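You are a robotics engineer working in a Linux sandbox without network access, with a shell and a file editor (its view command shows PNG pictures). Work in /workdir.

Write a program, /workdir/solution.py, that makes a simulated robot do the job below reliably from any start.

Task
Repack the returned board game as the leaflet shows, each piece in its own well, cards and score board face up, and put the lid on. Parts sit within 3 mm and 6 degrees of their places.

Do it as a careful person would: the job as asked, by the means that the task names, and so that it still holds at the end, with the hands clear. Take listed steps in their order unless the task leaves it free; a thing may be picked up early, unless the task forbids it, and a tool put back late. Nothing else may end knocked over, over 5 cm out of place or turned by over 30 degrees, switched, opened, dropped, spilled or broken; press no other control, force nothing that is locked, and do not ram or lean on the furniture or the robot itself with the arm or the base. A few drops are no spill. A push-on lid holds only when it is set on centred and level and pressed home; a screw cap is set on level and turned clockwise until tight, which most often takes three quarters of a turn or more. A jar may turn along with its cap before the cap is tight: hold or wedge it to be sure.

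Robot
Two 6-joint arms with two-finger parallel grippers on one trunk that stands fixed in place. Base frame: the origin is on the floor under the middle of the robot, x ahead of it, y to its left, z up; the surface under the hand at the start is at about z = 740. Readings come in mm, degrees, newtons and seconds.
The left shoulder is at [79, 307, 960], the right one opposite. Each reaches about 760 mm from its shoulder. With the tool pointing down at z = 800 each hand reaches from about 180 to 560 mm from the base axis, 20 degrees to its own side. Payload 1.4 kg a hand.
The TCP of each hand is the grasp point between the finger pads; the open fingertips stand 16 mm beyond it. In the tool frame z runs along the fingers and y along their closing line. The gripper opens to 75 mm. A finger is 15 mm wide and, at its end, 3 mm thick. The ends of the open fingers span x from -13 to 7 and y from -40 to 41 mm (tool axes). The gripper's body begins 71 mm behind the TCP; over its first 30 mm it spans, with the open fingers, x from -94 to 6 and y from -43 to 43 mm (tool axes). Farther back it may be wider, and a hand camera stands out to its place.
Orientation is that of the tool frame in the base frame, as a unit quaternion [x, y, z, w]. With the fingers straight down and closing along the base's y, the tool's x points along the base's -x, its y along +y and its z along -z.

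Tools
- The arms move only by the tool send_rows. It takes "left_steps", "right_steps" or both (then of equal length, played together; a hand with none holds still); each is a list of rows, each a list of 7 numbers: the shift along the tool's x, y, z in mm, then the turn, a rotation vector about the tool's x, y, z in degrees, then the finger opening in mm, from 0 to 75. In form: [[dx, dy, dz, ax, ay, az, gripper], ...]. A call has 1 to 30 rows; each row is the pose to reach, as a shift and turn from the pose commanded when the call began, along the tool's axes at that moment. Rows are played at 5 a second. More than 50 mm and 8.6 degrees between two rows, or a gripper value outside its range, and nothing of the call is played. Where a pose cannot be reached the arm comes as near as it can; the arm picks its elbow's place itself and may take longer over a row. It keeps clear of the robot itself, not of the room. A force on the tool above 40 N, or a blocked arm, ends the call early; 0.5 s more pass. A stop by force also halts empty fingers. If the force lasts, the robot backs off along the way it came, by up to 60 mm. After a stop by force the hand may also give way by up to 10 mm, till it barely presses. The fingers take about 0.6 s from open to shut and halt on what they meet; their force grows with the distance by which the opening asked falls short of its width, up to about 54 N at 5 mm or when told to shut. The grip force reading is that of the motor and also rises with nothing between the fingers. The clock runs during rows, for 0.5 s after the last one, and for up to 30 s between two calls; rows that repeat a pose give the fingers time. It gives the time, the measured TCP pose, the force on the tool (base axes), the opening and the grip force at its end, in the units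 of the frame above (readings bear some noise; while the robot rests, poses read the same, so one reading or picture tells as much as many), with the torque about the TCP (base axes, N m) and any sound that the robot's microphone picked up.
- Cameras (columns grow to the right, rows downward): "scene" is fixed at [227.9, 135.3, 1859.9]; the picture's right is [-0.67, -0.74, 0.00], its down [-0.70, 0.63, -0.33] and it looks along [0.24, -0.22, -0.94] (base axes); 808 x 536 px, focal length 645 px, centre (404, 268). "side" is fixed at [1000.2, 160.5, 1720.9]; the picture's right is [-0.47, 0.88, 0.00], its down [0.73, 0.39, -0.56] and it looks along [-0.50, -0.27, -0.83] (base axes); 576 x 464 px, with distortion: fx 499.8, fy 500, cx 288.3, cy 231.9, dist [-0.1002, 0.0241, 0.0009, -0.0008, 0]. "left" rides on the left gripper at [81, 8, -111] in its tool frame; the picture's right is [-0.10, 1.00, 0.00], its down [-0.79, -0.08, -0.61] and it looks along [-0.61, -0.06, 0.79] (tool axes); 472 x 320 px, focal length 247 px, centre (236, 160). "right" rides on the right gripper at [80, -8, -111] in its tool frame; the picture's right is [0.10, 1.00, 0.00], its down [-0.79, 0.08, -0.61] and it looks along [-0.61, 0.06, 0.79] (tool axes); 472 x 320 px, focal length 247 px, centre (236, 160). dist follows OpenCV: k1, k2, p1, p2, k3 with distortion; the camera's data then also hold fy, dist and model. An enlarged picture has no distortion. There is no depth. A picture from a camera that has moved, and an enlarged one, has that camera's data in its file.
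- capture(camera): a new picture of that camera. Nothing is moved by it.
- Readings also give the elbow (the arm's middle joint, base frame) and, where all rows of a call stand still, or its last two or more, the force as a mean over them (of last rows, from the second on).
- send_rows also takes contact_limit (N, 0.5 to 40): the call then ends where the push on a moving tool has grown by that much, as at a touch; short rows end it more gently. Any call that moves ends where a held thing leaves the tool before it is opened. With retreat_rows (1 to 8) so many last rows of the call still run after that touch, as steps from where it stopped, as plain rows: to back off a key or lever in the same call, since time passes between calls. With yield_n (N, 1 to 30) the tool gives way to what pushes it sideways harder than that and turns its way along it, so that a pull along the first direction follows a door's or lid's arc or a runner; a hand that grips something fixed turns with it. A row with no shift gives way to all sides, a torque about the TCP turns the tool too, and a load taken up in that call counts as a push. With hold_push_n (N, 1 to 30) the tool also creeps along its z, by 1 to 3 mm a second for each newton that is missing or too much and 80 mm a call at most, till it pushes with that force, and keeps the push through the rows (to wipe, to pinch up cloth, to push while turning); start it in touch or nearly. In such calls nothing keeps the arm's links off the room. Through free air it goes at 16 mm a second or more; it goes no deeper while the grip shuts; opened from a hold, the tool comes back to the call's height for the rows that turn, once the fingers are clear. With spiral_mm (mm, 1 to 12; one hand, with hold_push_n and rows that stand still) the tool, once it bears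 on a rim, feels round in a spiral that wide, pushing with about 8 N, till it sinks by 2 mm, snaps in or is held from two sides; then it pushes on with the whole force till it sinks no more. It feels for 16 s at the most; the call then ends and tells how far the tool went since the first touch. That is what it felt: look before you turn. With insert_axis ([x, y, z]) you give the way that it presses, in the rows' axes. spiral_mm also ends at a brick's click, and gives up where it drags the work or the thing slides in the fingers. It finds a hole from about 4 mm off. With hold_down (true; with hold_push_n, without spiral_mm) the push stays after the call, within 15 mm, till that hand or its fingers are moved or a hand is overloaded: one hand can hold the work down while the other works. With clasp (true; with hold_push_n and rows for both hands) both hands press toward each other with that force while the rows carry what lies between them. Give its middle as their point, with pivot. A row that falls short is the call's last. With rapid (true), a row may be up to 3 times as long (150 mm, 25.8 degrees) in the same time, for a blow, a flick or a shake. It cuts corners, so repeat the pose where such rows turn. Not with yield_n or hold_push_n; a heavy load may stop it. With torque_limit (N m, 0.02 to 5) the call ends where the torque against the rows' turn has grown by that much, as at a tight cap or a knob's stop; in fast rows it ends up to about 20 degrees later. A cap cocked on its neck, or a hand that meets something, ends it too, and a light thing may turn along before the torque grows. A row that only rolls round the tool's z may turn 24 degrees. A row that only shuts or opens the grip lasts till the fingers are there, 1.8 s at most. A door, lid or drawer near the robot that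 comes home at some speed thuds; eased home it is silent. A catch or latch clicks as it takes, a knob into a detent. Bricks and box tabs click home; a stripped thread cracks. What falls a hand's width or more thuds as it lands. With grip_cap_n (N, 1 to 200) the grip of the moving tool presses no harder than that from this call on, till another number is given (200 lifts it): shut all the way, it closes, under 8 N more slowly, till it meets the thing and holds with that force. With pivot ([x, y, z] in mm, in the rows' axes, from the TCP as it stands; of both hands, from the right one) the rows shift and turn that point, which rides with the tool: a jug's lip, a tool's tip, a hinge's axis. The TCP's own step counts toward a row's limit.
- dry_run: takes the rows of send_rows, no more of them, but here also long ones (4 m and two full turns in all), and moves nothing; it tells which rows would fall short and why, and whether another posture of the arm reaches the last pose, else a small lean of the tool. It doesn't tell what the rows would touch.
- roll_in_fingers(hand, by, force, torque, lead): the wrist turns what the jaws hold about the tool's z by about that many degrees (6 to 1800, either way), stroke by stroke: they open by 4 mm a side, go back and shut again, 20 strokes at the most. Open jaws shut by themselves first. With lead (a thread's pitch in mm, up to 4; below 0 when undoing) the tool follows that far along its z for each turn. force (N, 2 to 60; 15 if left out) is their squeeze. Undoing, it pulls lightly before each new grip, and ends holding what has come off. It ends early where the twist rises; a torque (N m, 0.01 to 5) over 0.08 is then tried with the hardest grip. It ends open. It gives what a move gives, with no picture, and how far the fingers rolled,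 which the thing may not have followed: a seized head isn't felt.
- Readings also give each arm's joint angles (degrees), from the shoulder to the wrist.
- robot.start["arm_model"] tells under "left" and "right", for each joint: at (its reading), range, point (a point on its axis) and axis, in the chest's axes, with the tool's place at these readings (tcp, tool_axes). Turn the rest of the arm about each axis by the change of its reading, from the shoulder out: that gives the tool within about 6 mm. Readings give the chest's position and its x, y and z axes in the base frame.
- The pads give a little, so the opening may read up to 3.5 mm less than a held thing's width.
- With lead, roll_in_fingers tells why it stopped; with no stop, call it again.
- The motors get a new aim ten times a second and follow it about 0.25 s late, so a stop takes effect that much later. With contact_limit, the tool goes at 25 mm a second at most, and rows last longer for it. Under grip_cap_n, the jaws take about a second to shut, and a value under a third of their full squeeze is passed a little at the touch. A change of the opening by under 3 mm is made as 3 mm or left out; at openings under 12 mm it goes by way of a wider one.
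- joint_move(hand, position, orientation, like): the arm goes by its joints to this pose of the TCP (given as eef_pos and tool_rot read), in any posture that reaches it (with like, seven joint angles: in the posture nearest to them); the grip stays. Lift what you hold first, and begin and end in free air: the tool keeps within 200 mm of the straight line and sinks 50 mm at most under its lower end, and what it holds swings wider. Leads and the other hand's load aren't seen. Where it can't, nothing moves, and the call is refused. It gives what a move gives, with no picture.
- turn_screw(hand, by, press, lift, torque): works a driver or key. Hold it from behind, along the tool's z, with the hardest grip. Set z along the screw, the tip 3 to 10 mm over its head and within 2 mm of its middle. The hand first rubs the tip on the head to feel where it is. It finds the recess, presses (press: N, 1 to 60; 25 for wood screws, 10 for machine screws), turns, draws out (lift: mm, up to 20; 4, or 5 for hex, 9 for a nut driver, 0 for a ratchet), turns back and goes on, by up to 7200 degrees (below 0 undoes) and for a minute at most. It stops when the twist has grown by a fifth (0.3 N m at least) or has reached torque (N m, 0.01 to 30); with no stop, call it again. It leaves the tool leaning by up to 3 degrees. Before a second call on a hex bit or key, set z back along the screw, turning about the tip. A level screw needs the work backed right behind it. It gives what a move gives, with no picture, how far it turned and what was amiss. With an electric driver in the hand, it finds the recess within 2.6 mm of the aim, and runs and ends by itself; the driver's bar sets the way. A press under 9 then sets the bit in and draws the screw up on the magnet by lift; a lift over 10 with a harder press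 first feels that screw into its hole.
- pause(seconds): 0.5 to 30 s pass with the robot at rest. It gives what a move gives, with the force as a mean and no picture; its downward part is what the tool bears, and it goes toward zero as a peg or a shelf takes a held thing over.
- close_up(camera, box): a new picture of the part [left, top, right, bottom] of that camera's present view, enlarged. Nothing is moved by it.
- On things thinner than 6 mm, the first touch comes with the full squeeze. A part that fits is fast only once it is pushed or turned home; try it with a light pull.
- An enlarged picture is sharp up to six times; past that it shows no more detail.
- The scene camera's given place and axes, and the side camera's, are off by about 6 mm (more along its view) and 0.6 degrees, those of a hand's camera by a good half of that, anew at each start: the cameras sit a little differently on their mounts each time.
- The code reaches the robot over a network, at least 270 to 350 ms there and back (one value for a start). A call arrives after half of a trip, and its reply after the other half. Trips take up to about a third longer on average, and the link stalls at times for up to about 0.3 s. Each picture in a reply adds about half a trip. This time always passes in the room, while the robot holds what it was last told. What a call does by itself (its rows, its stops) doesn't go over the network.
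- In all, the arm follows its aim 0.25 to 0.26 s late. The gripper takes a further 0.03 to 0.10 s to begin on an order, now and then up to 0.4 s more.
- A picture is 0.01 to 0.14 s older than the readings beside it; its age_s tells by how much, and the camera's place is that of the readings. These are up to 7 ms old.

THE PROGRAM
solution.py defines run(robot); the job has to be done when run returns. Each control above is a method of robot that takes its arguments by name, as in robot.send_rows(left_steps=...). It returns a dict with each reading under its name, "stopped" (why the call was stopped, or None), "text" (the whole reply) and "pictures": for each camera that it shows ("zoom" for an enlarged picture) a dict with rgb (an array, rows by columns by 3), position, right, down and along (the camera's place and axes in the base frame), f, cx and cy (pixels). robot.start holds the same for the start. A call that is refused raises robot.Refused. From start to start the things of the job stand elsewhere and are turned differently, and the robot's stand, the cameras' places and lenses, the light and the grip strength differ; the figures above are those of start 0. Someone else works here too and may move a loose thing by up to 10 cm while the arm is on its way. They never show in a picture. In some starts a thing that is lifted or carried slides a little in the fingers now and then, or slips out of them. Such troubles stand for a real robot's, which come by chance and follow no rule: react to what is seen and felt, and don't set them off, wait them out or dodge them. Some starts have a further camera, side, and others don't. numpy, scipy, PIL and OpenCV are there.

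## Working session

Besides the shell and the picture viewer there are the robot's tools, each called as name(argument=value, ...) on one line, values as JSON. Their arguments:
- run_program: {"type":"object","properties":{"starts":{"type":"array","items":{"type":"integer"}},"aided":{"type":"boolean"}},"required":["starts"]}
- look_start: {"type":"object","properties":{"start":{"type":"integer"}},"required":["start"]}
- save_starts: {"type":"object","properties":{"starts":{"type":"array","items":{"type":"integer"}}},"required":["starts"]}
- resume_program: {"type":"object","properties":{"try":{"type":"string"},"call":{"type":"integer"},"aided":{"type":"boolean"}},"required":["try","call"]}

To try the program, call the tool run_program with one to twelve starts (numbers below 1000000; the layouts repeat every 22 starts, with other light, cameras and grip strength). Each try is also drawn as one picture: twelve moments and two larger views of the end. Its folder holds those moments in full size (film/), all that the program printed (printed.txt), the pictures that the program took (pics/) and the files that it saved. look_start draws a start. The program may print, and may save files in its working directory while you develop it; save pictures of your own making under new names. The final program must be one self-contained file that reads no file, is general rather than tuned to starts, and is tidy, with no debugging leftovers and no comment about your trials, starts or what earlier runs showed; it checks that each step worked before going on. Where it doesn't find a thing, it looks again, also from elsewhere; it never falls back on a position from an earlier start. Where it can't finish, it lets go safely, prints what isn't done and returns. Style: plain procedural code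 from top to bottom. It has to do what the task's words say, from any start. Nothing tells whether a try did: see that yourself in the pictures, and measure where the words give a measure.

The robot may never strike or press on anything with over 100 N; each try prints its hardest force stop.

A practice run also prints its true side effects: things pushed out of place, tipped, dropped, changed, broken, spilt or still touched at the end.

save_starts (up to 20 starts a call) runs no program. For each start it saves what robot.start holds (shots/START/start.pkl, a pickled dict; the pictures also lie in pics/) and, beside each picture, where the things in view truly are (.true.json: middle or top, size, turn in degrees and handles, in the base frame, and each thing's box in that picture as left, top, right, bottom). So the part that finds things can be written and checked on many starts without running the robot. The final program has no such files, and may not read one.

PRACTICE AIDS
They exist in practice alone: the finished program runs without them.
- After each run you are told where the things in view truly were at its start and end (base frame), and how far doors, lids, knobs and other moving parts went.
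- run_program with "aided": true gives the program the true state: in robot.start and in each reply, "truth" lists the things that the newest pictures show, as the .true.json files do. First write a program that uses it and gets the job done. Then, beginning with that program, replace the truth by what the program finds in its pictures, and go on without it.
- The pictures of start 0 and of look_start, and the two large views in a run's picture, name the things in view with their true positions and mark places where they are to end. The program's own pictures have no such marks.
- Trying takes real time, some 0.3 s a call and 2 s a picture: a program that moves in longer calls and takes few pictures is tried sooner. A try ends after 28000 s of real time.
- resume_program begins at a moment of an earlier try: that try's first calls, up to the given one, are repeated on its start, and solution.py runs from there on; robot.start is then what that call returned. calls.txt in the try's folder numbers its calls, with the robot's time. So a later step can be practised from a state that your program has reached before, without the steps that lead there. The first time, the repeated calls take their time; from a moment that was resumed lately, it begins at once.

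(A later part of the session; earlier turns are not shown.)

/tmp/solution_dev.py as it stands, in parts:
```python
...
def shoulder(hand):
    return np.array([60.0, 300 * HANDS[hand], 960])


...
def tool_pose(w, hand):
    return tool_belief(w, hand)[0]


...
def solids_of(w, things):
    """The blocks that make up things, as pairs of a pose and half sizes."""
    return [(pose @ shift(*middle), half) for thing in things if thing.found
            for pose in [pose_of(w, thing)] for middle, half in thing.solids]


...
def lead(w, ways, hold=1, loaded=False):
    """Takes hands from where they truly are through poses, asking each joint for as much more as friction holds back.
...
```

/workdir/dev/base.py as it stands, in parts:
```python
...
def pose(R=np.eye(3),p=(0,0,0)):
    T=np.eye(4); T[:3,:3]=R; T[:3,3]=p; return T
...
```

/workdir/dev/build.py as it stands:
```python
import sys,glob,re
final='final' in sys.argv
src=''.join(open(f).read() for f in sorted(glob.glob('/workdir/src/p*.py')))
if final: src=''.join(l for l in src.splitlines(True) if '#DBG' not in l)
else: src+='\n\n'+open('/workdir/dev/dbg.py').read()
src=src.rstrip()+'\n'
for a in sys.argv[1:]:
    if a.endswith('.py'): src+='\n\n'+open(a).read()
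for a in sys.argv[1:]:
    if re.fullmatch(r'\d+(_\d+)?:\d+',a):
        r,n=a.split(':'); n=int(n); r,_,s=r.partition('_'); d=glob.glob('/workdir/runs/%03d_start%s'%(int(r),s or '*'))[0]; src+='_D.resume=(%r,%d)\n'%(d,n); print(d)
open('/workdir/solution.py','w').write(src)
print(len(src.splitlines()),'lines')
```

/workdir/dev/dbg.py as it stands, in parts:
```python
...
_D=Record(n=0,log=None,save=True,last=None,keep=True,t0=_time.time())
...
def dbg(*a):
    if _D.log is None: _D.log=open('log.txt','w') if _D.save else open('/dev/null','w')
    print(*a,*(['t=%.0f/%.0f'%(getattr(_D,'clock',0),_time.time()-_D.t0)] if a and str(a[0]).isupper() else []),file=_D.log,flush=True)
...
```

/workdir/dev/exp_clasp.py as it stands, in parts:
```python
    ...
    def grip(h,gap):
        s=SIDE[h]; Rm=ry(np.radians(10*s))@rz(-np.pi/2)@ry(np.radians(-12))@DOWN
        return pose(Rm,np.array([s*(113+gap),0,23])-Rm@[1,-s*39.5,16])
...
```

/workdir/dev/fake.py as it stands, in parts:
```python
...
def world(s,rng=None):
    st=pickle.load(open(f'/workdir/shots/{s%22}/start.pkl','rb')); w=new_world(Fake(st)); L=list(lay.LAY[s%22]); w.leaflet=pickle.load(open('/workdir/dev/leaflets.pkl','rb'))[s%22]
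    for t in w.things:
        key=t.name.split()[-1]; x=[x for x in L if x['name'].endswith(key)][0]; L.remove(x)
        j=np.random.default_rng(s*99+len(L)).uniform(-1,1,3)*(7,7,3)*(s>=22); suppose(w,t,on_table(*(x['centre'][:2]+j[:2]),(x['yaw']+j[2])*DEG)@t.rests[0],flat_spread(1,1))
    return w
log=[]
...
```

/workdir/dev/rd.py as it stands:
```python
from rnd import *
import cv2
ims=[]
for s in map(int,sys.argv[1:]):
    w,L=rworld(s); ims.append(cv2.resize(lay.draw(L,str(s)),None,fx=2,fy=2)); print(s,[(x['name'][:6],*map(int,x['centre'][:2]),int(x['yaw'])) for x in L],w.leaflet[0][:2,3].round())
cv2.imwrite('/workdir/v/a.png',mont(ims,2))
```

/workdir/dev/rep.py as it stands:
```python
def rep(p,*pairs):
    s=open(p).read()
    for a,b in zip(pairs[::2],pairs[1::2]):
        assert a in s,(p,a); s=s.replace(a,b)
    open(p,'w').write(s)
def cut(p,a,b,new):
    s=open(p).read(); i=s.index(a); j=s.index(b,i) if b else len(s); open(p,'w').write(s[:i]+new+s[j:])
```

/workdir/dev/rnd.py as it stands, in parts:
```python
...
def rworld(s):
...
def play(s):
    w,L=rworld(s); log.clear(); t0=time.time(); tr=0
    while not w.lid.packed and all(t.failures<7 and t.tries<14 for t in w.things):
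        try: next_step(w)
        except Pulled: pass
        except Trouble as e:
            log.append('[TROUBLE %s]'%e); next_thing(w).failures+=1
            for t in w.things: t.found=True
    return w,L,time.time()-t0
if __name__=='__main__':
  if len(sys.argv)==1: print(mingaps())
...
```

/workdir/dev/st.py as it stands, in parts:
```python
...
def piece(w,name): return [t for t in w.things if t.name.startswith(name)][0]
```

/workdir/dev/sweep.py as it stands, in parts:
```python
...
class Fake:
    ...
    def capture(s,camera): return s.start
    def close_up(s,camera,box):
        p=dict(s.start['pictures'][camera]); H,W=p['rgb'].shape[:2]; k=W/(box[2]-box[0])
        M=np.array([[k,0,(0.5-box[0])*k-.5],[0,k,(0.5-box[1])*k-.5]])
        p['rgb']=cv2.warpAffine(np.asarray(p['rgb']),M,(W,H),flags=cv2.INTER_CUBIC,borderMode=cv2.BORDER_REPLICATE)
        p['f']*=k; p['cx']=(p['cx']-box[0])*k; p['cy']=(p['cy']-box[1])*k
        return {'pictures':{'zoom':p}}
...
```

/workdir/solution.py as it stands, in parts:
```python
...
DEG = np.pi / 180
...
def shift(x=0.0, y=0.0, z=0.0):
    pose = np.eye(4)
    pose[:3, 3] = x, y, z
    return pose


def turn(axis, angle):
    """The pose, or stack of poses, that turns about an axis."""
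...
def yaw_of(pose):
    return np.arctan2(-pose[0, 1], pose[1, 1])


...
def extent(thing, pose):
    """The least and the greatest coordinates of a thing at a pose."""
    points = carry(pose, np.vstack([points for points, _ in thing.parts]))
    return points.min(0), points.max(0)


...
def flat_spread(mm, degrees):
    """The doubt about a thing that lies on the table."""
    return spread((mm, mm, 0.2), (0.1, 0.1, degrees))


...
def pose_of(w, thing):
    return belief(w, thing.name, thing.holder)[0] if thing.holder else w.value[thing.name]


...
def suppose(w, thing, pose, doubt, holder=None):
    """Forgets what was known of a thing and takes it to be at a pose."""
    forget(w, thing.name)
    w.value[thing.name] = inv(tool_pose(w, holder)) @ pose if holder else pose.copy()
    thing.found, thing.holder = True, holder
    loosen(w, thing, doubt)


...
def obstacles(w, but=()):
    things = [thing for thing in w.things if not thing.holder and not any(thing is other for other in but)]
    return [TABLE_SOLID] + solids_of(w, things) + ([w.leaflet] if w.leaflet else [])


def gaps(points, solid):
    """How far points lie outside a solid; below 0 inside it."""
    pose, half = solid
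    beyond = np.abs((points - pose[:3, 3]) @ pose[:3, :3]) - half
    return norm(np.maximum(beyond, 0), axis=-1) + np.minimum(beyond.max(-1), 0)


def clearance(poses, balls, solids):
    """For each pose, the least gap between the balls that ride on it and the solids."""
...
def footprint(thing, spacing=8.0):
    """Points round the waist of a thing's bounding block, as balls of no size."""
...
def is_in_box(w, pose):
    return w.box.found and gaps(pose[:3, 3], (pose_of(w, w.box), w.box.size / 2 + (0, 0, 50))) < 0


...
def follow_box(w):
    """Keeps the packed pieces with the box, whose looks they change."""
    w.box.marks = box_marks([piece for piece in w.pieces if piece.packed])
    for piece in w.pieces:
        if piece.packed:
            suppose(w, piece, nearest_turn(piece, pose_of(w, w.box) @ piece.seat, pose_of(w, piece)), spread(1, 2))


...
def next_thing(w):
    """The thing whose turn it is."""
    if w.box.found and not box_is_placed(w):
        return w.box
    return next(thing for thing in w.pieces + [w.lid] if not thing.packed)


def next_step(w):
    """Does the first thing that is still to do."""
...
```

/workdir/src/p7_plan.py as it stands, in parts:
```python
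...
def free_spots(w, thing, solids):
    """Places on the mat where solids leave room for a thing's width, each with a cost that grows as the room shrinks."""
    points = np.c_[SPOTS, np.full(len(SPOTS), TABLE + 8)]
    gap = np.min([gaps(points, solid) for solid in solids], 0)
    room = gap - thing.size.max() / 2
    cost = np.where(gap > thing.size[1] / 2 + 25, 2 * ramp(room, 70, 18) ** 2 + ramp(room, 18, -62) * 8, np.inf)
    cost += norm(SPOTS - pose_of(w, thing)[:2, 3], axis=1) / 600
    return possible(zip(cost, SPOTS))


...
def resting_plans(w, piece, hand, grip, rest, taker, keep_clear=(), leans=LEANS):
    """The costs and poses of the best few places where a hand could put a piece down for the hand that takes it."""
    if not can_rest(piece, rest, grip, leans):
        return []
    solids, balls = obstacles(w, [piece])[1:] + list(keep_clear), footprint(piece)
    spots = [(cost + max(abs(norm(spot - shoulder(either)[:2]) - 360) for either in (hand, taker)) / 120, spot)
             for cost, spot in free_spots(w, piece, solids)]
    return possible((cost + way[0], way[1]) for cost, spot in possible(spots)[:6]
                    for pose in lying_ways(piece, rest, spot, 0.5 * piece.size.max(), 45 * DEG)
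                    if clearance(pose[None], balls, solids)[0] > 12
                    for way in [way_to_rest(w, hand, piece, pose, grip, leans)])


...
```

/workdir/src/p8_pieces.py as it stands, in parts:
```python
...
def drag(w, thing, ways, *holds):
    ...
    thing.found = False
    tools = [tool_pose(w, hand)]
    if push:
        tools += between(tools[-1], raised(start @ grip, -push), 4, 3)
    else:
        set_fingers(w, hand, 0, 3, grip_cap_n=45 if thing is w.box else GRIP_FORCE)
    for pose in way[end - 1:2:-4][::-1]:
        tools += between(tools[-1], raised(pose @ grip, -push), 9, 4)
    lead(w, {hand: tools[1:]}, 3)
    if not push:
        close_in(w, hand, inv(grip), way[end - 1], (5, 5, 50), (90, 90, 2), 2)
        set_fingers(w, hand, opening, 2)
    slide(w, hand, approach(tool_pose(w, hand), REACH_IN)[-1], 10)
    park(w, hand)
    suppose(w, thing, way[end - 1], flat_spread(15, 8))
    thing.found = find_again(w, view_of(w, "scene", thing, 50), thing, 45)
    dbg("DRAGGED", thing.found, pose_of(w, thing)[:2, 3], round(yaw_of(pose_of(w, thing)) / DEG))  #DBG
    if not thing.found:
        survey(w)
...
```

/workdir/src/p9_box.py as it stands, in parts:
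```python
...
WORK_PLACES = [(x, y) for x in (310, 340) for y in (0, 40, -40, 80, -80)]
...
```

```bash
cd /workdir && cat > dev/e.py <<'E'
from rep import *
rep('/workdir/src/p7_plan.py','thing.size[1] / 2 + 25','thing.size[1] / 2 + 18',
'''for cost, spot in free_spots(w, piece, solids)]''','''for cost, spot in free_spots(w, piece, solids) if norm(spot - shoulder(hand)[:2]) < 620]''',
'''    """Places on the mat where solids leave room for a thing's width, each with a cost that grows as the room shrinks."""''',
'''    """Places on the mat with room for a thing's width at least, each with a cost that grows as the room shrinks."""''')
E
python dev/e.py && python dev/build.py && cd dev; (for s in 7 242; do python rnd.py $s $((s+1)); done) & (for s in 618 629; do python rnd.py $s $((s+1)); done); wait; (OMP_NUM_THREADS=1 python fake.py $(seq 0 10) > /tmp/f0.txt &  OMP_NUM_THREADS=1 python fake.py $(seq 11 21) > /tmp/f1.txt; wait); cat /tmp/f0.txt /tmp/f1.txt
```

```text
2782 lines
618 OK 22s 24 sco:l+20> DRAG-box-r50(310,0,-90) ora:l+0 pur:l+0 tub:l+42> tub:r-10 tim:l+54>^ tim:l+10 fir:l-10 sec:r+42> sec:r-10 gre:l+42> gre:l-10 red:l+0 blu:l+0 yel:l+0 sco:l-10 DRAG-lid-r50(490,-60,-89) LID 0.5 [12, 12]
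7 OK 25s 22 sco:r+0> DRAG-box-r50(310,-40,-90) ora:l+10 pur:l+32> pur:l+0 tub:l+20 tim:l-45>^ tim:l+10 fir:l-10 sec:l+0 gre:r+58> gre:r+0 red:l+20 blu:l+20 yel:l+0 sco:r+0 DRAG-lid-r50(490,-60,-89) LID 0.5 [12, 12]
629 OK 14s 28 DRAG-box-l50(310,40,-90) ora:l-10 pur:l+20 tub:l+20 tim:l-36>^ tim:l+10 fir:l-10 sec:l-10 gre:l-10 red:l+0 blu:l+49> blu:l+0 yel:l+32> yel:l+0 [TROUBLE no hand can grip the score board] DRAG-box-l50(287,78,-90) sco:r+0> sco:r+0> sco:r+10 DRAG-lid-r50(490,-350,-69) DRAG-shove-r50(474,-253,-92) DRAG-lid-r50(460,-20,-90) LID 0.5 [0, 0]
242 OK 18s 31 DRAG-box-r50(340,0,-90) ora:l+0 pur:r+20 tub:r+54> tub:r-10 tim:l+54>^ tim:l+10 fir:r+49> fir:r+0 sec:l+32> sec:l+0 gre:l+0 [TROUBLE no hand can grip the red pawn] DRAG-box-l50(378,22,-90) red:l-10> DRAG-box-l50(310,0,-90) red:l+0 blu:l+32> blu:l+0 yel:l+0 sco:r-10 DRAG-lid-r50(490,-350,-65) DRAG-shove-r50(467,-247,-89) DRAG-lid-r50(490,-60,-89) LID 0.5 [12, 12]
0 27s [310.   0.] fir:r+0> DRAG-box-r46(327,-7,104) DRAG-box-l50(310,0,89) ora:r+54> ora:r+0 pur:l+0 tub:l-10 tim:l-45>^ tim:l+0 fir:r+20 sec:r+20 gre:l+10 red:l+0 blu:l+32> blu:l+0 yel:l+20 sco:r+0 DRAG-shove-r50(539,-348,88) DRAG-lid-r50(490,-60,90) LID 0.5 [12, 12]
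1 30s [310.   0.] fir:r+0> sec:l+20> yel:l+0> DRAG-box-r50(310,0,-90) ora:l-10 pur:l+0 tub:r+42> tub:r-10 tim:l-36>^ tim:l+10 fir:r-10 sec:l-10 gre:l-10 red:l+0 blu:l-10 yel:l+0 sco:r+0 DRAG-lid-r50(593,-421,-59) DRAG-lid-r50(490,-350,-59) DRAG-shove-r50(576,-328,-92) DRAG-lid-r50(490,-60,-89) LID 0.5 [12, 12]
2 17s [310.   0.] gre:l+0> red:l+0> DRAG-box-l50(310,0,-90) ora:l+20 pur:l+0 tub:r-10 tim:l+54>^ tim:l+10 fir:l-10 sec:l+32> sec:l-10 gre:l-10 red:l+0 blu:l+0 yel:l+0 sco:r+0 DRAG-shove-r50(570,-189,-92) DRAG-lid-r50(490,-60,-89) LID 0.5 [12, 12]
3 12s [310.   0.] DRAG-box-r50(310,0,-90) DRAG-orang-l50 ora:l+42> ora:l+0 pur:l+0 tub:l+20 tim:l-45>^ tim:l+10 fir:l-10 sec:l-10 gre:l-10 red:l+32> red:l+0 blu:l+0 yel:l+0 sco:r-10 DRAG-lid-r50(490,-60,-90) LID 0.5 [12, 12]
4 21s [310. -40.] tub:r+0> DRAG-box-r50(310,-40,-90) ora:l+0 pur:l+0 tub:r-10 tim:l+54>^ tim:l+10 fir:r+42> fir:r-10 sec:l+49> sec:l+0 gre:l-20 red:l+0 blu:l+20 yel:l+0 sco:r+0> sco:r+0 DRAG-lid-r50(490,-60,-89) LID 0.5 [12, 12]
5 16s [310.   0.] sco:r+10> DRAG-box-r50(310,0,-90) ora:l+0 pur:l+0 tub:l+32> tub:r-10 tim:l-45>^ tim:l+10 fir:l-10 sec:l-10 gre:l+32> gre:l-10 red:l-10 blu:l+42> blu:l+0 yel:l+0 sco:r+0 DRAG-lid-r50(490,-60,-89) LID 0.5 [12, 12]
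6 27s [310. -80.] gre:r+0> DRAG-box-r50(310,-80,90) ora:r+20 pur:l+42> pur:l+0 tub:r+42> tub:r-10 tim:l-45>^ tim:l+0 fir:l+20 sec:l+20 gre:r+0 red:l+20 blu:l-10 yel:l+42> yel:l+10 sco:r+10> sco:r+0 DRAG-lid-r50(629,-474,60) DRAG-lid-r50(490,-350,60) DRAG-shove-r50(521,-219,92) DRAG-lid-r50(490,-60,90) LID 0.5 [12, 12]
7 23s [310. -40.] sec:r+0> red:l+0> DRAG-box-r50(310,-40,-90) ora:l+54> ora:l+0 pur:l+0 tub:r-20 tim:r+54>^ tim:r+0 fir:l+0 sec:r-10 gre:l-10 red:l+0 blu:l+0 yel:l+0 sco:r-10 DRAG-lid-r50(490,-60,-89) LID 0.5 [12, 12]
8 26s [310.   0.] tim:r+54>^ DRAG-box-r50(310,0,-89) ora:l+0 pur:l+42> pur:l+0 tub:l+32> tub:r-10 tim:r+0 fir:l+32> fir:l-10 sec:l+0 gre:l-10 red:r+54> red:r+0 blu:l+0 yel:l+0 sco:r+0 DRAG-shove-r50(551,-249,-92) DRAG-lid-r50(490,-60,-90) LID 0.5 [12, 12]
9 14s [310.   0.] DRAG-box-r50(310,0,-90) ora:l+0 pur:l+0 tub:l+32> tub:r-10 tim:l+54>^ tim:l+10 fir:r+42> fir:r-10 sec:l+20> sec:l-10 gre:l-10 red:r+49> red:r+0 blu:l+0 yel:l+0 sco:r+0> sco:r+0 DRAG-shove-r50(587,-237,-87) DRAG-lid-r50(490,-60,-90) LID 0.5 [12, 12]
10 10s [310.   0.] DRAG-box-r50(310,0,90) ora:r+49> ora:r+0 pur:l-10 tub:l-10 tim:l+54>^ tim:l+0 fir:l+20 sec:l+20 gre:l+10 red:l+0 blu:l+20 yel:l+0 sco:r+0 DRAG-lid-r50(616,-424,14) DRAG-shove-r50(646,-484,39) DRAG-lid-r50(490,-350,39) DRAG-shove-r50(580,-193,81) DRAG-lid-r50(490,-60,90) LID 0.5 [12, 12]
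11 19s [310.  40.] gre:l+0> blu:l+0> DRAG-box-l50(310,40,-90) ora:l+32> ora:l+0 pur:l+42> pur:l+0 tub:l+20 tim:l+58>^ tim:l+10 fir:r-20 sec:l-10 gre:l-10 red:l+20 blu:l+0 yel:l+0 sco:r+0 DRAG-lid-r50(490,-60,-89) LID 0.5 [12, 12]
12 10s [310. -40.] DRAG-box-l50(310,-40,90) ora:l+20 pur:l+0 tub:l-10 tim:l-45>^ tim:l+0 fir:r+20 sec:l+49> sec:l+20 gre:l+32> gre:l+20 red:l+32> red:l+0 blu:l+10 yel:l+42> yel:l+0 sco:r-10 DRAG-lid-r50(490,-60,90) LID 0.5 [12, 12]
13 12s [310.   0.] DRAG-box-r50(310,0,-90) ora:l+0 pur:l+0 DRAG-tub-l50 tub:l+42> tub:r-10 tim:l-45>^ tim:l+10 fir:r+42> fir:r-10 sec:r+54> sec:r-10 gre:l+32> gre:l-10 red:l+0 blu:l+0 yel:l+0 sco:r+0 DRAG-lid-r50(490,-60,-90) LID 0.5 [12, 12]
14 52s [310.   0.] ora:l+0> red:l+0> blu:r+20> sco:r+0> DRAG-box-l44(344,18,-110) DRAG-box-l50(310,0,-90) ora:l+0 pur:l+0 tub:l+20 tim:l-45>^ tim:l+10 fir:l-10 sec:l-10 gre:l+42> gre:l-10 red:l+0 blu:r+0 yel:l-10 sco:r+0 DRAG-lid-r50(490,-60,-90) LID 0.5 [12, 12]
15 9s [310.   0.] DRAG-box-r50(310,0,90) ora:l+20 pur:l+0 tub:l-10 tim:l+54>^ tim:l+0 fir:l+20 sec:l+20 gre:l+32> gre:l+10 red:l+58> red:l+0 blu:l-10 yel:l-10 sco:r+0 DRAG-lid-r50(490,-60,90) LID 0.5 [12, 12]
16 13s [310.   0.] blu:l+0> DRAG-box-r50(310,0,-90) ora:l+0 pur:l+20 tub:l+20 tim:l+54>^ tim:l+10 fir:r+49> fir:r-10 DRAG-secon-l50 sec:l+42> sec:l-10 gre:l+42> gre:l-10 red:r+0 blu:l+0 yel:l+0 sco:r+10 DRAG-shove-r50(580,-295,-87) DRAG-lid-r50(490,-60,-90) LID 0.5 [12, 12]
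17 18s [310. -80.] tim:l+54>^ DRAG-box-r50(310,-80,-90) ora:r+42> ora:r+10 pur:l+42> pur:l+10 tub:l+20 tim:l+10 fir:l+20> fir:l+0 sec:l+10 gre:l-10 red:l+0 blu:l+0 yel:l+42> yel:l+0 sco:r+20> sco:r+0 DRAG-shove-r50(656,-486,-122) DRAG-lid-r50s(490,-350,-122) DRAG-shove-r50(530,-203,-88) DRAG-lid-r50(490,-60,-89) LID 0.5 [12, 12]
18 14s [310. -80.] DRAG-box-l50(310,-80,-90) ora:l+10 pur:l+32> pur:l+10 tub:l+20 tim:l+54>^ tim:l+10 fir:l+0 sec:l+20 gre:l-10 red:l+42> red:l+0 blu:l+0 yel:l+0 sco:r+0 DRAG-lid-r50(490,-60,-90) LID 0.5 [12, 12]
19 17s [310.   0.] sec:l+0> DRAG-box-r50(310,0,-89) ora:l+42> ora:l+0 pur:r+20 tub:r-10 tim:r+54>^ tim:r+0 fir:l-10 sec:l-10 gre:l-10 red:l+20 blu:l+0 yel:l+0 sco:r+10 DRAG-lid-r50(490,-60,-90) LID 0.5 [12, 12]
20 24s [310.   0.] sec:l+0> red:r+0> sco:r-10> DRAG-box-r50(310,0,-90) ora:l+0 pur:l+0 tub:r+54> tub:r-10 tim:l+54>^ tim:l+10 fir:l+0 sec:l-10 gre:l-10 red:r+0 blu:l+20 yel:r+42> yel:r+0 sco:r+0 DRAG-lid-r50(490,-60,-90) LID 0.5 [12, 12]
21 33s [310.   0.] yel:r+0> sco:r-10> DRAG-box-l31(310,-45,-13) DRAG-box-l50(310,0,-90) DRAG-orang-l50 ora:l+42> ora:l+0 pur:l+0 tub:l+20 tim:l+54>^ tim:l+10 fir:l+0 sec:l+0 gre:l-10 red:l+0 blu:l+20 yel:r+0 sco:r+0 DRAG-lid-r50(490,-60,-90) LID 0.5 [12, 12]
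```

```bash
cd /workdir/dev && cat > rnd2.py <<'E'
from rnd import *
def nudge(w,t,rng):
    P=pose_of(w,t)
    others=obstacles(w,[t]+[p for p in w.pieces if p.packed])[1:]
    for _ in range(30):
        a=rng.uniform(0,6.28); Q=shift(*(rng.uniform(40,100)*np.array([np.cos(a),np.sin(a)])))@P
        Q[:3,:3]=turn(Z,rng.uniform(-25,25)*DEG)[:3,:3]@Q[:3,:3]
        lo,hi=extent(t,Q)
        if lo[0]>215 and Q[0,3]<max(690,P[0,3]) and abs(Q[1,3])<max(500,abs(P[1,3])) and clearance(Q[None],footprint(t),others)[0]>10 and not (t is not w.box and is_in_box(w,Q)) and all(gaps(o[0][:3,3],(Q,t.size/2+(0,0,50)))>0 for o in others):
            suppose(w,t,Q,flat_spread(1,1)); follow_box(w); log.append('NUDGE-%s(%d,%d,%d)'%(t.name[:5],*Q[:2,3],yaw_of(Q)/DEG)); return
def play2(s,stop=None):
    rng=np.random.default_rng(s+7777)
    w=rworld(s)[0] if s%2 else world(s//2)
    log.clear(); t0=time.time(); k=0; when=set(rng.choice(20,3))|({0} if rng.random()<.3 else set())
    while not w.lid.packed and all(t.failures<7 and t.tries<14 for t in w.things):
        if k in when:
            t=next_thing(w); nudge(w,w.box if rng.random()<.25 else t,rng); next_thing(w).failures+=1
        k+=1
        try: next_step(w)
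        except Trouble as e:
            log.append('[TROUBLE %s]'%e); next_thing(w).failures+=1
            for t in w.things: t.found=True
            if stop and next_thing(w).failures>=stop: break
    return w,time.time()-t0
if __name__=='__main__':
    for s in range(int(sys.argv[1]),int(sys.argv[2])):
        w,dt=play2(s)
        print(s,'OK' if w.lid.packed else 'FAIL','%.0fs'%dt,len(log),' '.join(log).replace(' >','>'),flush=True)
E
cp ../solution.py /tmp/sol_rnd.py
(OMP_NUM_THREADS=1 nohup python rnd2.py 1000 1300 > /tmp/r2.txt 2>&1 &) ; (OMP_NUM_THREADS=1 nohup python rnd2.py 2000 2300 > /tmp/r3.txt 2>&1 &); sleep 570; cat /tmp/r2.txt /tmp/r3.txt | wc -l; grep -h "FAIL\|TROUBLE\|Error" /tmp/r2.txt /tmp/r3.txt | sed 's/\(\[TROUBLE[^]]*\] \)\1*/\1/g' | cut -c1-700
```

```text
52
1015 FAIL 34s 23 sec:l+0> red:l+0> NUDGE-box(572,-8,85) yel:l+0> sco:r+0> DRAG-box-r50(310,0,90) ora:l+32> ora:l+10 pur:l+0 NUDGE-box(344,-79,65) DRAG-box-r50(310,0,90) [TROUBLE no hand can grip the tub] [TROUBLE no hand can grip the tub]
```

```bash
sleep 578
```

```text
(no output)
```

```bash
sleep 578
```

```text
(no output)
```

```bash
sleep 578
```

```text
(no output)
```

```bash
sleep 570; cat /tmp/r2.txt /tmp/r3.txt | wc -l; grep -h "FAIL\|TROUBLE\|Error" /tmp/r2.txt /tmp/r3.txt | sed 's/\(\[TROUBLE[^]]*\] \)\1*/\1/g; s/ [a-z][a-z][a-z]:[lr][-+][0-9]*>*^*//g' | cut -c1-500
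```

```text
281
1015 FAIL 34s 23 NUDGE-box(572,-8,85) DRAG-box-r50(310,0,90) NUDGE-box(344,-79,65) DRAG-box-r50(310,0,90) [TROUBLE no hand can grip the tub] [TROUBLE no hand can grip the tub]
1030 OK 15s 33 NUDGE-box(353,55,178) DRAG-box-r50(310,0,-90) NUDGE-tub(689,215,-19) NUDGE-box(298,-54,-86) [TROUBLE no hand can grip the score board] NUDGE-box(391,-62,-94) DRAG-box-r50(310,0,-90) DRAG-shove-r50(586,-228,-88) DRAG-lid-r50(490,-60,-90) LID 0.5 [12, 12]
1055 OK 29s 34 DRAG-box-r50(340,0,89) NUDGE-tub(373,341,3) NUDGE-box(332,-44,69) DRAG-box-r50(340,0,90) [TROUBLE no hand can grip the yellow pawn] DRAG-box-l50(378,22,90) DRAG-box-l50(310,0,90) DRAG-shove-r50s(498,-315,59) DRAG-shove-r50(532,-180,92) DRAG-lid-r50(490,-60,89) LID 0.5 [12, 12]
1118 OK 17s 31 DRAG-box-r50(310,0,-90) NUDGE-box(398,44,-108) DRAG-box-l50(310,0,-90) NUDGE-box(310,-53,-82) [TROUBLE no hand can grip the score board] NUDGE-box(364,-40,-71) DRAG-box-r50(310,0,-90) DRAG-shove-r50(587,-227,-88) DRAG-lid-r50(490,-60,-90) LID 0.5 [12, 12]
2085 OK 14s 29 DRAG-box-l50(310,40,-90) NUDGE-blue (478,-210,-6) NUDGE-yello(680,362,2) NUDGE-box(338,-6,-76) DRAG-lid-r35(548,-40,-89) DRAG-lid-l50(520,100,-89) [TROUBLE no hand can pull the lid within reach] LID 2.7 [0, 22]
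2086 OK 13s 29 NUDGE-box(416,72,-164) DRAG-box-l50(310,0,-89) NUDGE-tub(629,258,-15) NUDGE-box(325,-54,-79) [TROUBLE no hand can grip the score board] DRAG-shove-r50(593,-240,-88) DRAG-lid-r50(490,99,-89) LID 0.2 [0, 12]
```

```bash
cd /workdir/dev && pkill -f rnd2.py; python rd.py 1015
```

```text
1015 [('lid', 563, -370, 102), ('box', 522, 3, 69), ('score ', 335, -213, -133), ('orange', 650, 276, 67), ('purple', 478, 188, 123), ('tub', 811, 213, 55), ('timer', 317, 150, -77), ('first ', 589, 449, 140), ('second', 354, 16, 112), ('green ', 373, 247, 21), ('red pa', 355, 122, -131), ('blue p', 521, 401, -41), ('yellow', 431, 105, 83)] [895. -70.]
```

View /workdir/v/a.png

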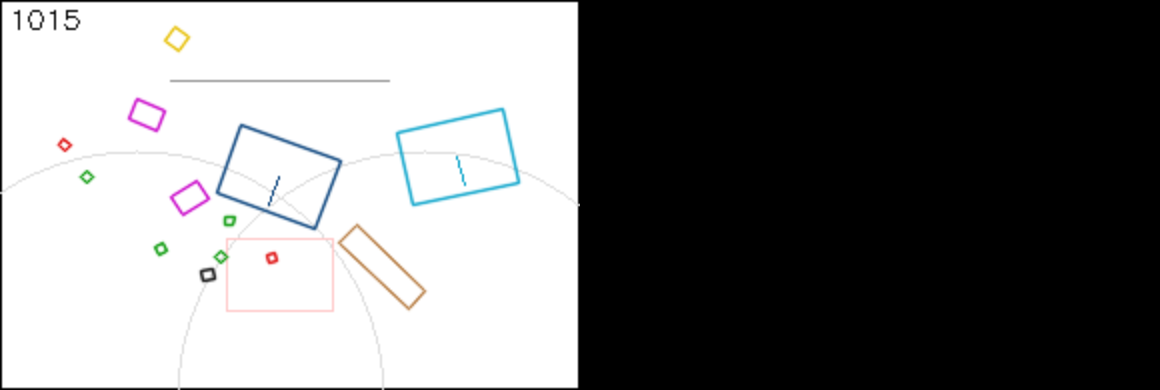

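```bash
cd /workdir && cat > dev/force_room.py <<'E'
_wtt = way_to_thing
def way_to_thing(w, hand, thing, pose, grip, like=None, slack=0.0):
    if thing is w.pieces[-1] and w.pieces[-2].packed and not is_in_box(w, pose) and clearance(pose[None], footprint(thing), solids_of(w, [w.box]))[0] < 46 and not getattr(w, 'gave', False):
        return np.inf, pose
    return _wtt(w, hand, thing, pose, grip, like, slack)
_da = drag_away
def drag_away(w, thing, piece):
    r = _da(w, thing, piece); print('drag_away', thing.name, piece.name, r)
    w.gave = r
    return r
WORK_PLACES[:] = [(310, -15)]
E
python dev/build.py dev/force_room.py; tail -30 dev/dbg.py
```

```text
2795 lines
_D.resume=None
class _Count:
    def __init__(s,robot):
        s._r=robot; s._n=0; s.start=robot.start; s.Refused=robot.Refused
        if _D.resume: s._n=_D.resume[1]; s.start=_pickle.load(open(_D.resume[0]+'/state/start.pkl','rb'))
        _os.makedirs('state',exist_ok=True); _pickle.dump({k:v for k,v in s.start.items()},open('state/start.pkl','wb'))
    def __getattr__(s,k):
        f=getattr(s._r,k)
        def g(**kw):
            s._n+=1; _D.calls=s._n
            r=f(**kw)
            for key in r:
                if 'sound' in key or 'heard' in key: dbg('  sound',key,r[key])
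            return r
        return g
_STATIC=('parts','marks','solids','rests','turns','grips','seat','rim','size','edges','kinds','round')
def dbg_save(w):
    d={k:v for k,v in w.__dict__.items() if k not in ('robot','box','lid','pieces','things')}
    th=[{k:v for k,v in t.__dict__.items() if k not in _STATIC} for t in w.things]
    _pickle.dump((d,th),open('state/%04d.pkl'%w.robot._n,'wb')); dbg('== state',w.robot._n)
def dbg_load(w):
    if not _D.resume: return True
    d,th=_pickle.load(open('%s/state/%04d.pkl'%_D.resume,'rb')); w.__dict__.update(d)
    for t,x in zip(w.things,th): t.__dict__.update(x)
    for h in HANDS:
        if not hasattr(w.arms[h],'sums'):
            a=w.arms[h]; a.sums=np.eye(6,7)*(0,0,0,.3,.3,.3,0); a.resting_at=w.robot.start[h+'_eef_pos']; tool_in_picture(a,w.robot.start['pictures'][h])
        if h+' bend' not in w.value: add_unknown(w,h+' bend',np.zeros(6),np.zeros(6))
        if not hasattr(w.arms[h],'parking'): w.arms[h].parking=PARKINGS[0]
    return False
```

run_program(starts=[267])

```text
start 267: the program ran to its end; ended at 1163 s after 699 calls; force stops 0; side effects: none; picture: runs/099_start267/film.png
truly, at the start (base frame, mm): blue game box middle [338.0, -15.0, 764.0], turned -162.0 degrees; game pawn middle [341.0, 225.0, 756.0], turned 65.0 degrees; game pawn middle [588.0, 23.0, 756.0], turned -6.0 degrees; game pawn middle [435.0, 197.0, 756.0], turned 122.0 degrees; game pawn middle [492.0, 369.0, 756.0], turned 156.0 degrees; game die middle [558.0, 286.0, 749.0], turned 107.0 degrees; game die middle [482.0, 274.0, 749.0], turned 56.0 degrees; sand timer middle [291.0, 355.0, 775.0], turned -19.0 degrees; token tub middle [614.0, 321.0, 753.0], turned 31.0 degrees; card pack middle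 [656.0, 28.0, 749.0], turned 31.0 degrees; card pack middle [502.0, 445.0, 749.0], turned -164.0 degrees; score board middle [278.0, -187.0, 746.0], turned 172.0 degrees; picture lid middle [571.0, -168.0, 756.0], turned -87.0 degrees
truly, at the end (base frame, mm): blue game box middle [301.0, 0.0, 764.0], turned -92.0 degrees; game pawn middle [260.0, 87.0, 761.0], turned -60.0 degrees; game pawn middle [259.0, 57.0, 761.0], turned -80.0 degrees; game pawn middle [258.0, 26.0, 761.0], turned 62.0 degrees; game pawn middle [257.0, -5.0, 761.0], turned 93.0 degrees; game die middle [248.0, -81.0, 762.0], turned -2.0 degrees; game die middle [249.0, -43.0, 762.0], turned -2.0 degrees; sand timer middle [282.0, -61.0, 761.0], turned 178.0 degrees; token tub middle [330.0, -77.0, 759.0], turned -44.0 degrees; card pack middle [334.0, 63.0, 763.0], turned -92.0 degrees; card pack middle [333.0, -15.0, 763.0], turned 89.0 degrees; score board middle [332.0, -1.0, 778.0], turned -92.0 degrees; picture lid middle [302.0, 1.0, 774.0], turned -92.0 degrees
Trouble: no hand can grip the score board.
drag_away box score board True
The game is packed and its lid is on.
```

```bash
cd /workdir && grep -n "TROUBLE\|PACK\|STAGE\|DRAG" runs/099_start267/log.txt | tail -12; python dev/build.py
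```

```text
640:DRAG box left 50 [311.97 -13.41] [299.47   8.24] -91 [-60.  74.  48.] 0 0.0 t=769/348
648:DRAGGED True [299.08   7.68] -91 t=806/363
649:STAGE score board 8.7 right [ 370. -400.  746.] t=806/364
714:PACK score board 0.0 right 0.0 t=865/393
764:DRAG lid right 50 [ 574.24 -161.82] [490. -60.] -90 [ 0.01  0.03 33.27] 75 22.0 t=924/425
772:DRAGGED True [510.56 -67.44] -89 t=957/437
779:DRAG lid right 50 [510.58 -67.48] [490. -20.] -90 [ 0.02  0.03 33.27] 60 22.0 t=957/440
787:DRAGGED True [504.24 -29.01] -88 t=986/451
794:DRAG lid left 50 [504.26 -29.04] [490.  20.] -90 [ 0.02  0.02 33.27] 45 22.0 t=986/454
802:DRAGGED True [501.84   0.44] -87 t=1017/465
809:DRAG lid right 50 [501.86   0.41] [490. -60.] -90 [-0.02  0.02 33.27] 135 22.0 t=1017/468
817:DRAGGED True [503.05 -39.38] -89 t=1047/479
2782 lines
```

run_program(starts=[255,250])

```text
start 255: the program ran to its end; ended at 1064 s after 638 calls; force stops 0; side effects: none; picture: runs/100_start255/film.png
truly, at the start (base frame, mm): blue game box middle [462.0, -28.0, 764.0], turned 171.0 degrees; game pawn middle [633.0, 382.0, 756.0], turned -45.0 degrees; game pawn middle [542.0, 225.0, 756.0], turned -154.0 degrees; game pawn middle [425.0, 259.0, 756.0], turned -142.0 degrees; game pawn middle [406.0, 158.0, 756.0], turned 103.0 degrees; game die middle [640.0, -109.0, 749.0], turned -4.0 degrees; game die middle [682.0, -56.0, 749.0], turned 174.0 degrees; sand timer middle [361.0, 328.0, 775.0], turned -15.0 degrees; token tub middle [773.0, 262.0, 753.0], turned -39.0 degrees; card pack middle [273.0, 272.0, 749.0], turned 94.0 degrees; card pack middle [502.0, 112.0, 749.0], turned -9.0 degrees; score board middle [349.0, -288.0, 746.0], turned -64.0 degrees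; picture lid middle [587.0, -359.0, 756.0], turned -83.0 degrees
truly, at the end (base frame, mm): blue game box middle [316.0, -1.0, 764.0], turned -91.0 degrees; game pawn middle [273.0, 85.0, 761.0], turned 137.0 degrees; game pawn middle [273.0, 54.0, 761.0], turned 42.0 degrees; game pawn middle [273.0, 22.0, 761.0], turned 144.0 degrees; game pawn middle [272.0, -8.0, 761.0], turned 29.0 degrees; game die middle [265.0, -47.0, 762.0], turned 0.0 degrees; game die middle [265.0, -83.0, 762.0], turned 178.0 degrees; sand timer middle [298.0, -63.0, 761.0], turned 179.0 degrees; token tub middle [347.0, -80.0, 759.0], turned 34.0 degrees; card pack middle [348.0, 63.0, 763.0], turned 89.0 degrees; card pack middle [348.0, -15.0, 763.0], turned -90.0 degrees; score board middle [347.0, 0.0, 778.0], turned -90.0 degrees; picture lid middle [317.0, -1.0, 774.0], turned -91.0 degrees
Trouble: the score board is not where it was.
The game is packed and its lid is on.

start 250: the program ran to its end; ended at 1152 s after 684 calls; force stops 0; side effects: none; picture: runs/100_start250/film.png
truly, at the start (base frame, mm): blue game box middle [445.0, -60.0, 764.0], turned 97.0 degrees; game pawn middle [583.0, 184.0, 756.0], turned 167.0 degrees; game pawn middle [692.0, -50.0, 756.0], turned 78.0 degrees; game pawn middle [321.0, 244.0, 756.0], turned 61.0 degrees; game pawn middle [550.0, 344.0, 756.0], turned -32.0 degrees; game die middle [561.0, 35.0, 749.0], turned 149.0 degrees; game die middle [499.0, 180.0, 749.0], turned 27.0 degrees; sand timer middle [288.0, -34.0, 775.0], turned -89.0 degrees; token tub middle [601.0, 97.0, 753.0], turned 121.0 degrees; card pack middle [395.0, 155.0, 749.0], turned 148.0 degrees; card pack middle [659.0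, 225.0, 749.0], turned -31.0 degrees; score board middle [337.0, -287.0, 746.0], turned -136.0 degrees; picture lid middle [564.0, -336.0, 756.0], turned -72.0 degrees
truly, at the end (base frame, mm): blue game box middle [323.0, -3.0, 764.0], turned -90.0 degrees; game pawn middle [280.0, 84.0, 761.0], turned 18.0 degrees; game pawn middle [280.0, 52.0, 761.0], turned 152.0 degrees; game pawn middle [280.0, 22.0, 761.0], turned 1.0 degrees; game pawn middle [281.0, -11.0, 761.0], turned 163.0 degrees; game die middle [273.0, -85.0, 762.0], turned -1.0 degrees; game die middle [273.0, -49.0, 762.0], turned -1.0 degrees; sand timer middle [305.0, -64.0, 761.0], turned 180.0 degrees; token tub middle [354.0, -82.0, 759.0], turned 166.0 degrees; card pack middle [355.0, 60.0, 763.0], turned 90.0 degrees; card pack middle [355.0, -16.0, 763.0], turned -90.0 degrees; score board middle [354.0, -3.0, 778.0], turned -90.0 degrees; picture lid middle [324.0, -3.0, 774.0], turned -90.0 degrees
The game is packed and its lid is on.
```

```bash
cd /workdir && cat > solution.py <<'E'
def run(robot):
    print(robot.start["text"])
    robot.close_up(camera="scene", box=[150, 60, 650, 460])
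    robot.capture(camera="right")
E
```

```text
(no output)
```

resume_program(try="098_start255", call=585)

```text
start 255: the program ran to its end; ended at 962 s after 2 calls; force stops 1, the hardest at 40 N; side effects: game lid is still touched; picture: runs/101_start255/film.png
truly, at the start (base frame, mm): blue game box middle [462.0, -28.0, 764.0], turned 171.0 degrees; game pawn middle [633.0, 382.0, 756.0], turned -45.0 degrees; game pawn middle [542.0, 225.0, 756.0], turned -154.0 degrees; game pawn middle [425.0, 259.0, 756.0], turned -142.0 degrees; game pawn middle [406.0, 158.0, 756.0], turned 103.0 degrees; game die middle [640.0, -109.0, 749.0], turned -4.0 degrees; game die middle [682.0, -56.0, 749.0], turned 174.0 degrees; sand timer middle [361.0, 328.0, 775.0], turned -15.0 degrees; token tub middle [773.0, 262.0, 753.0], turned -39.0 degrees; card pack middle [273.0, 272.0, 749.0], turned 94.0 degrees; card pack middle [502.0, 112.0, 749.0], turned -9.0 degrees; score board middle [349.0, -288.0, 746.0], turned -64.0 degrees; picture lid middle [587.0, -359.0, 756.0], turned -83.0 degrees
truly, at the end (base frame, mm): blue game box middle [313.0, 3.0, 764.0], turned -91.0 degrees; game pawn middle [270.0, 89.0, 761.0], turned 136.0 degrees; game pawn middle [270.0, 58.0, 761.0], turned 42.0 degrees; game pawn middle [270.0, 27.0, 761.0], turned 159.0 degrees; game pawn middle [269.0, -4.0, 761.0], turned 29.0 degrees; game die middle [261.0, -43.0, 762.0], turned -2.0 degrees; game die middle [261.0, -78.0, 762.0], turned 179.0 degrees; sand timer middle [295.0, -59.0, 761.0], turned 179.0 degrees; token tub middle [343.0, -77.0, 759.0], turned 34.0 degrees; card pack middle [347.0, 65.0, 763.0], turned 89.0 degrees;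 card pack middle [345.0, -13.0, 763.0], turned -91.0 degrees; score board middle [344.0, 2.0, 778.0], turned -91.0 degrees; picture lid middle [490.0, -310.0, 756.0], turned -92.0 degrees; leaflet middle [818.0, -27.0, 873.0], turned -94.0 degrees
clock: 961.2
left_eef_pos: [96.0, 499.6, 1021.2]
left_tool_rot: [-0.641, 0.767, -0.001, 0.001]
left_wrist_force: [0.0, -0.2, -0.1]
left_moment: [0.0, 0.0, 0.01]
left_gripper_width: 19.6
left_finger_force: 0.1
left_joint angles: [-79.9, -4.8, 0.0, 99.8, 85.0, 89.9, 0.0]
left_elbow: [60.0, 297.9, 1222.9]
right_eef_pos: [491.5, -303.9, 786.3]
right_tool_rot: [0.709, -0.704, -0.028, -0.026]
right_wrist_force: [1.6, 1.4, 5.2]
right_moment: [-0.04, 0.13, -0.1]
right_gripper_width: 74.6
right_finger_force: 0.1
right_joint angles: [3.6, 45.5, 0.0, 85.5, 48.9, 85.6, -86.8]
right_elbow: [267.9, -286.9, 1144.9]
right joints allow a turn about the tool's z of: [210.0, -30.0]
chest position: [-0.1, 0.2, 960.1]
chest axes: [[1.0, 0.0, 0.0001], [0.0, 1.0, -0.0001], [-0.0001, 0.0001, 1.0]]
stops so far: 1, the hardest at 40 N
stopped in row 11 (right hand): the force on the tool passed its limit at 40 N (the readings are from after the stop); the commanded pose is now the measured one
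```

```bash
cd /workdir && python dev/build.py final; ls runs | tail -2; ls runs/101*/pics | tail
```

```text
2679 lines
100_start255
101_start255
639_zoom.json
639_zoom.png
640_right.json
640_right.png
```

```bash
cd /workdir && cat > dev/e.py <<'E'
from rep import *
rep('/workdir/dev/dbg.py','''            r=f(**kw)
''','''            r=f(**kw); _D.last=r
''')
rep('/workdir/src/p8_pieces.py','''    lead(w, {hand: tools[1:]}, 3)
''','''    lead(w, {hand: tools[1:]}, 3)
    dbg("FORCE", thing.name, hand, push, round(norm(tools[-1][:2, 3] - shoulder(hand)[:2])), np.round(_D.last[hand + "_wrist_force"]), "tilt", np.degrees(np.arccos(-grip[2, 2])).round(), "lag", (tools[-1] - tool_pose(w, hand))[:3, 3].round())  #DBG
''')
E
python dev/e.py && python dev/build.py
```

```text
2783 lines
```

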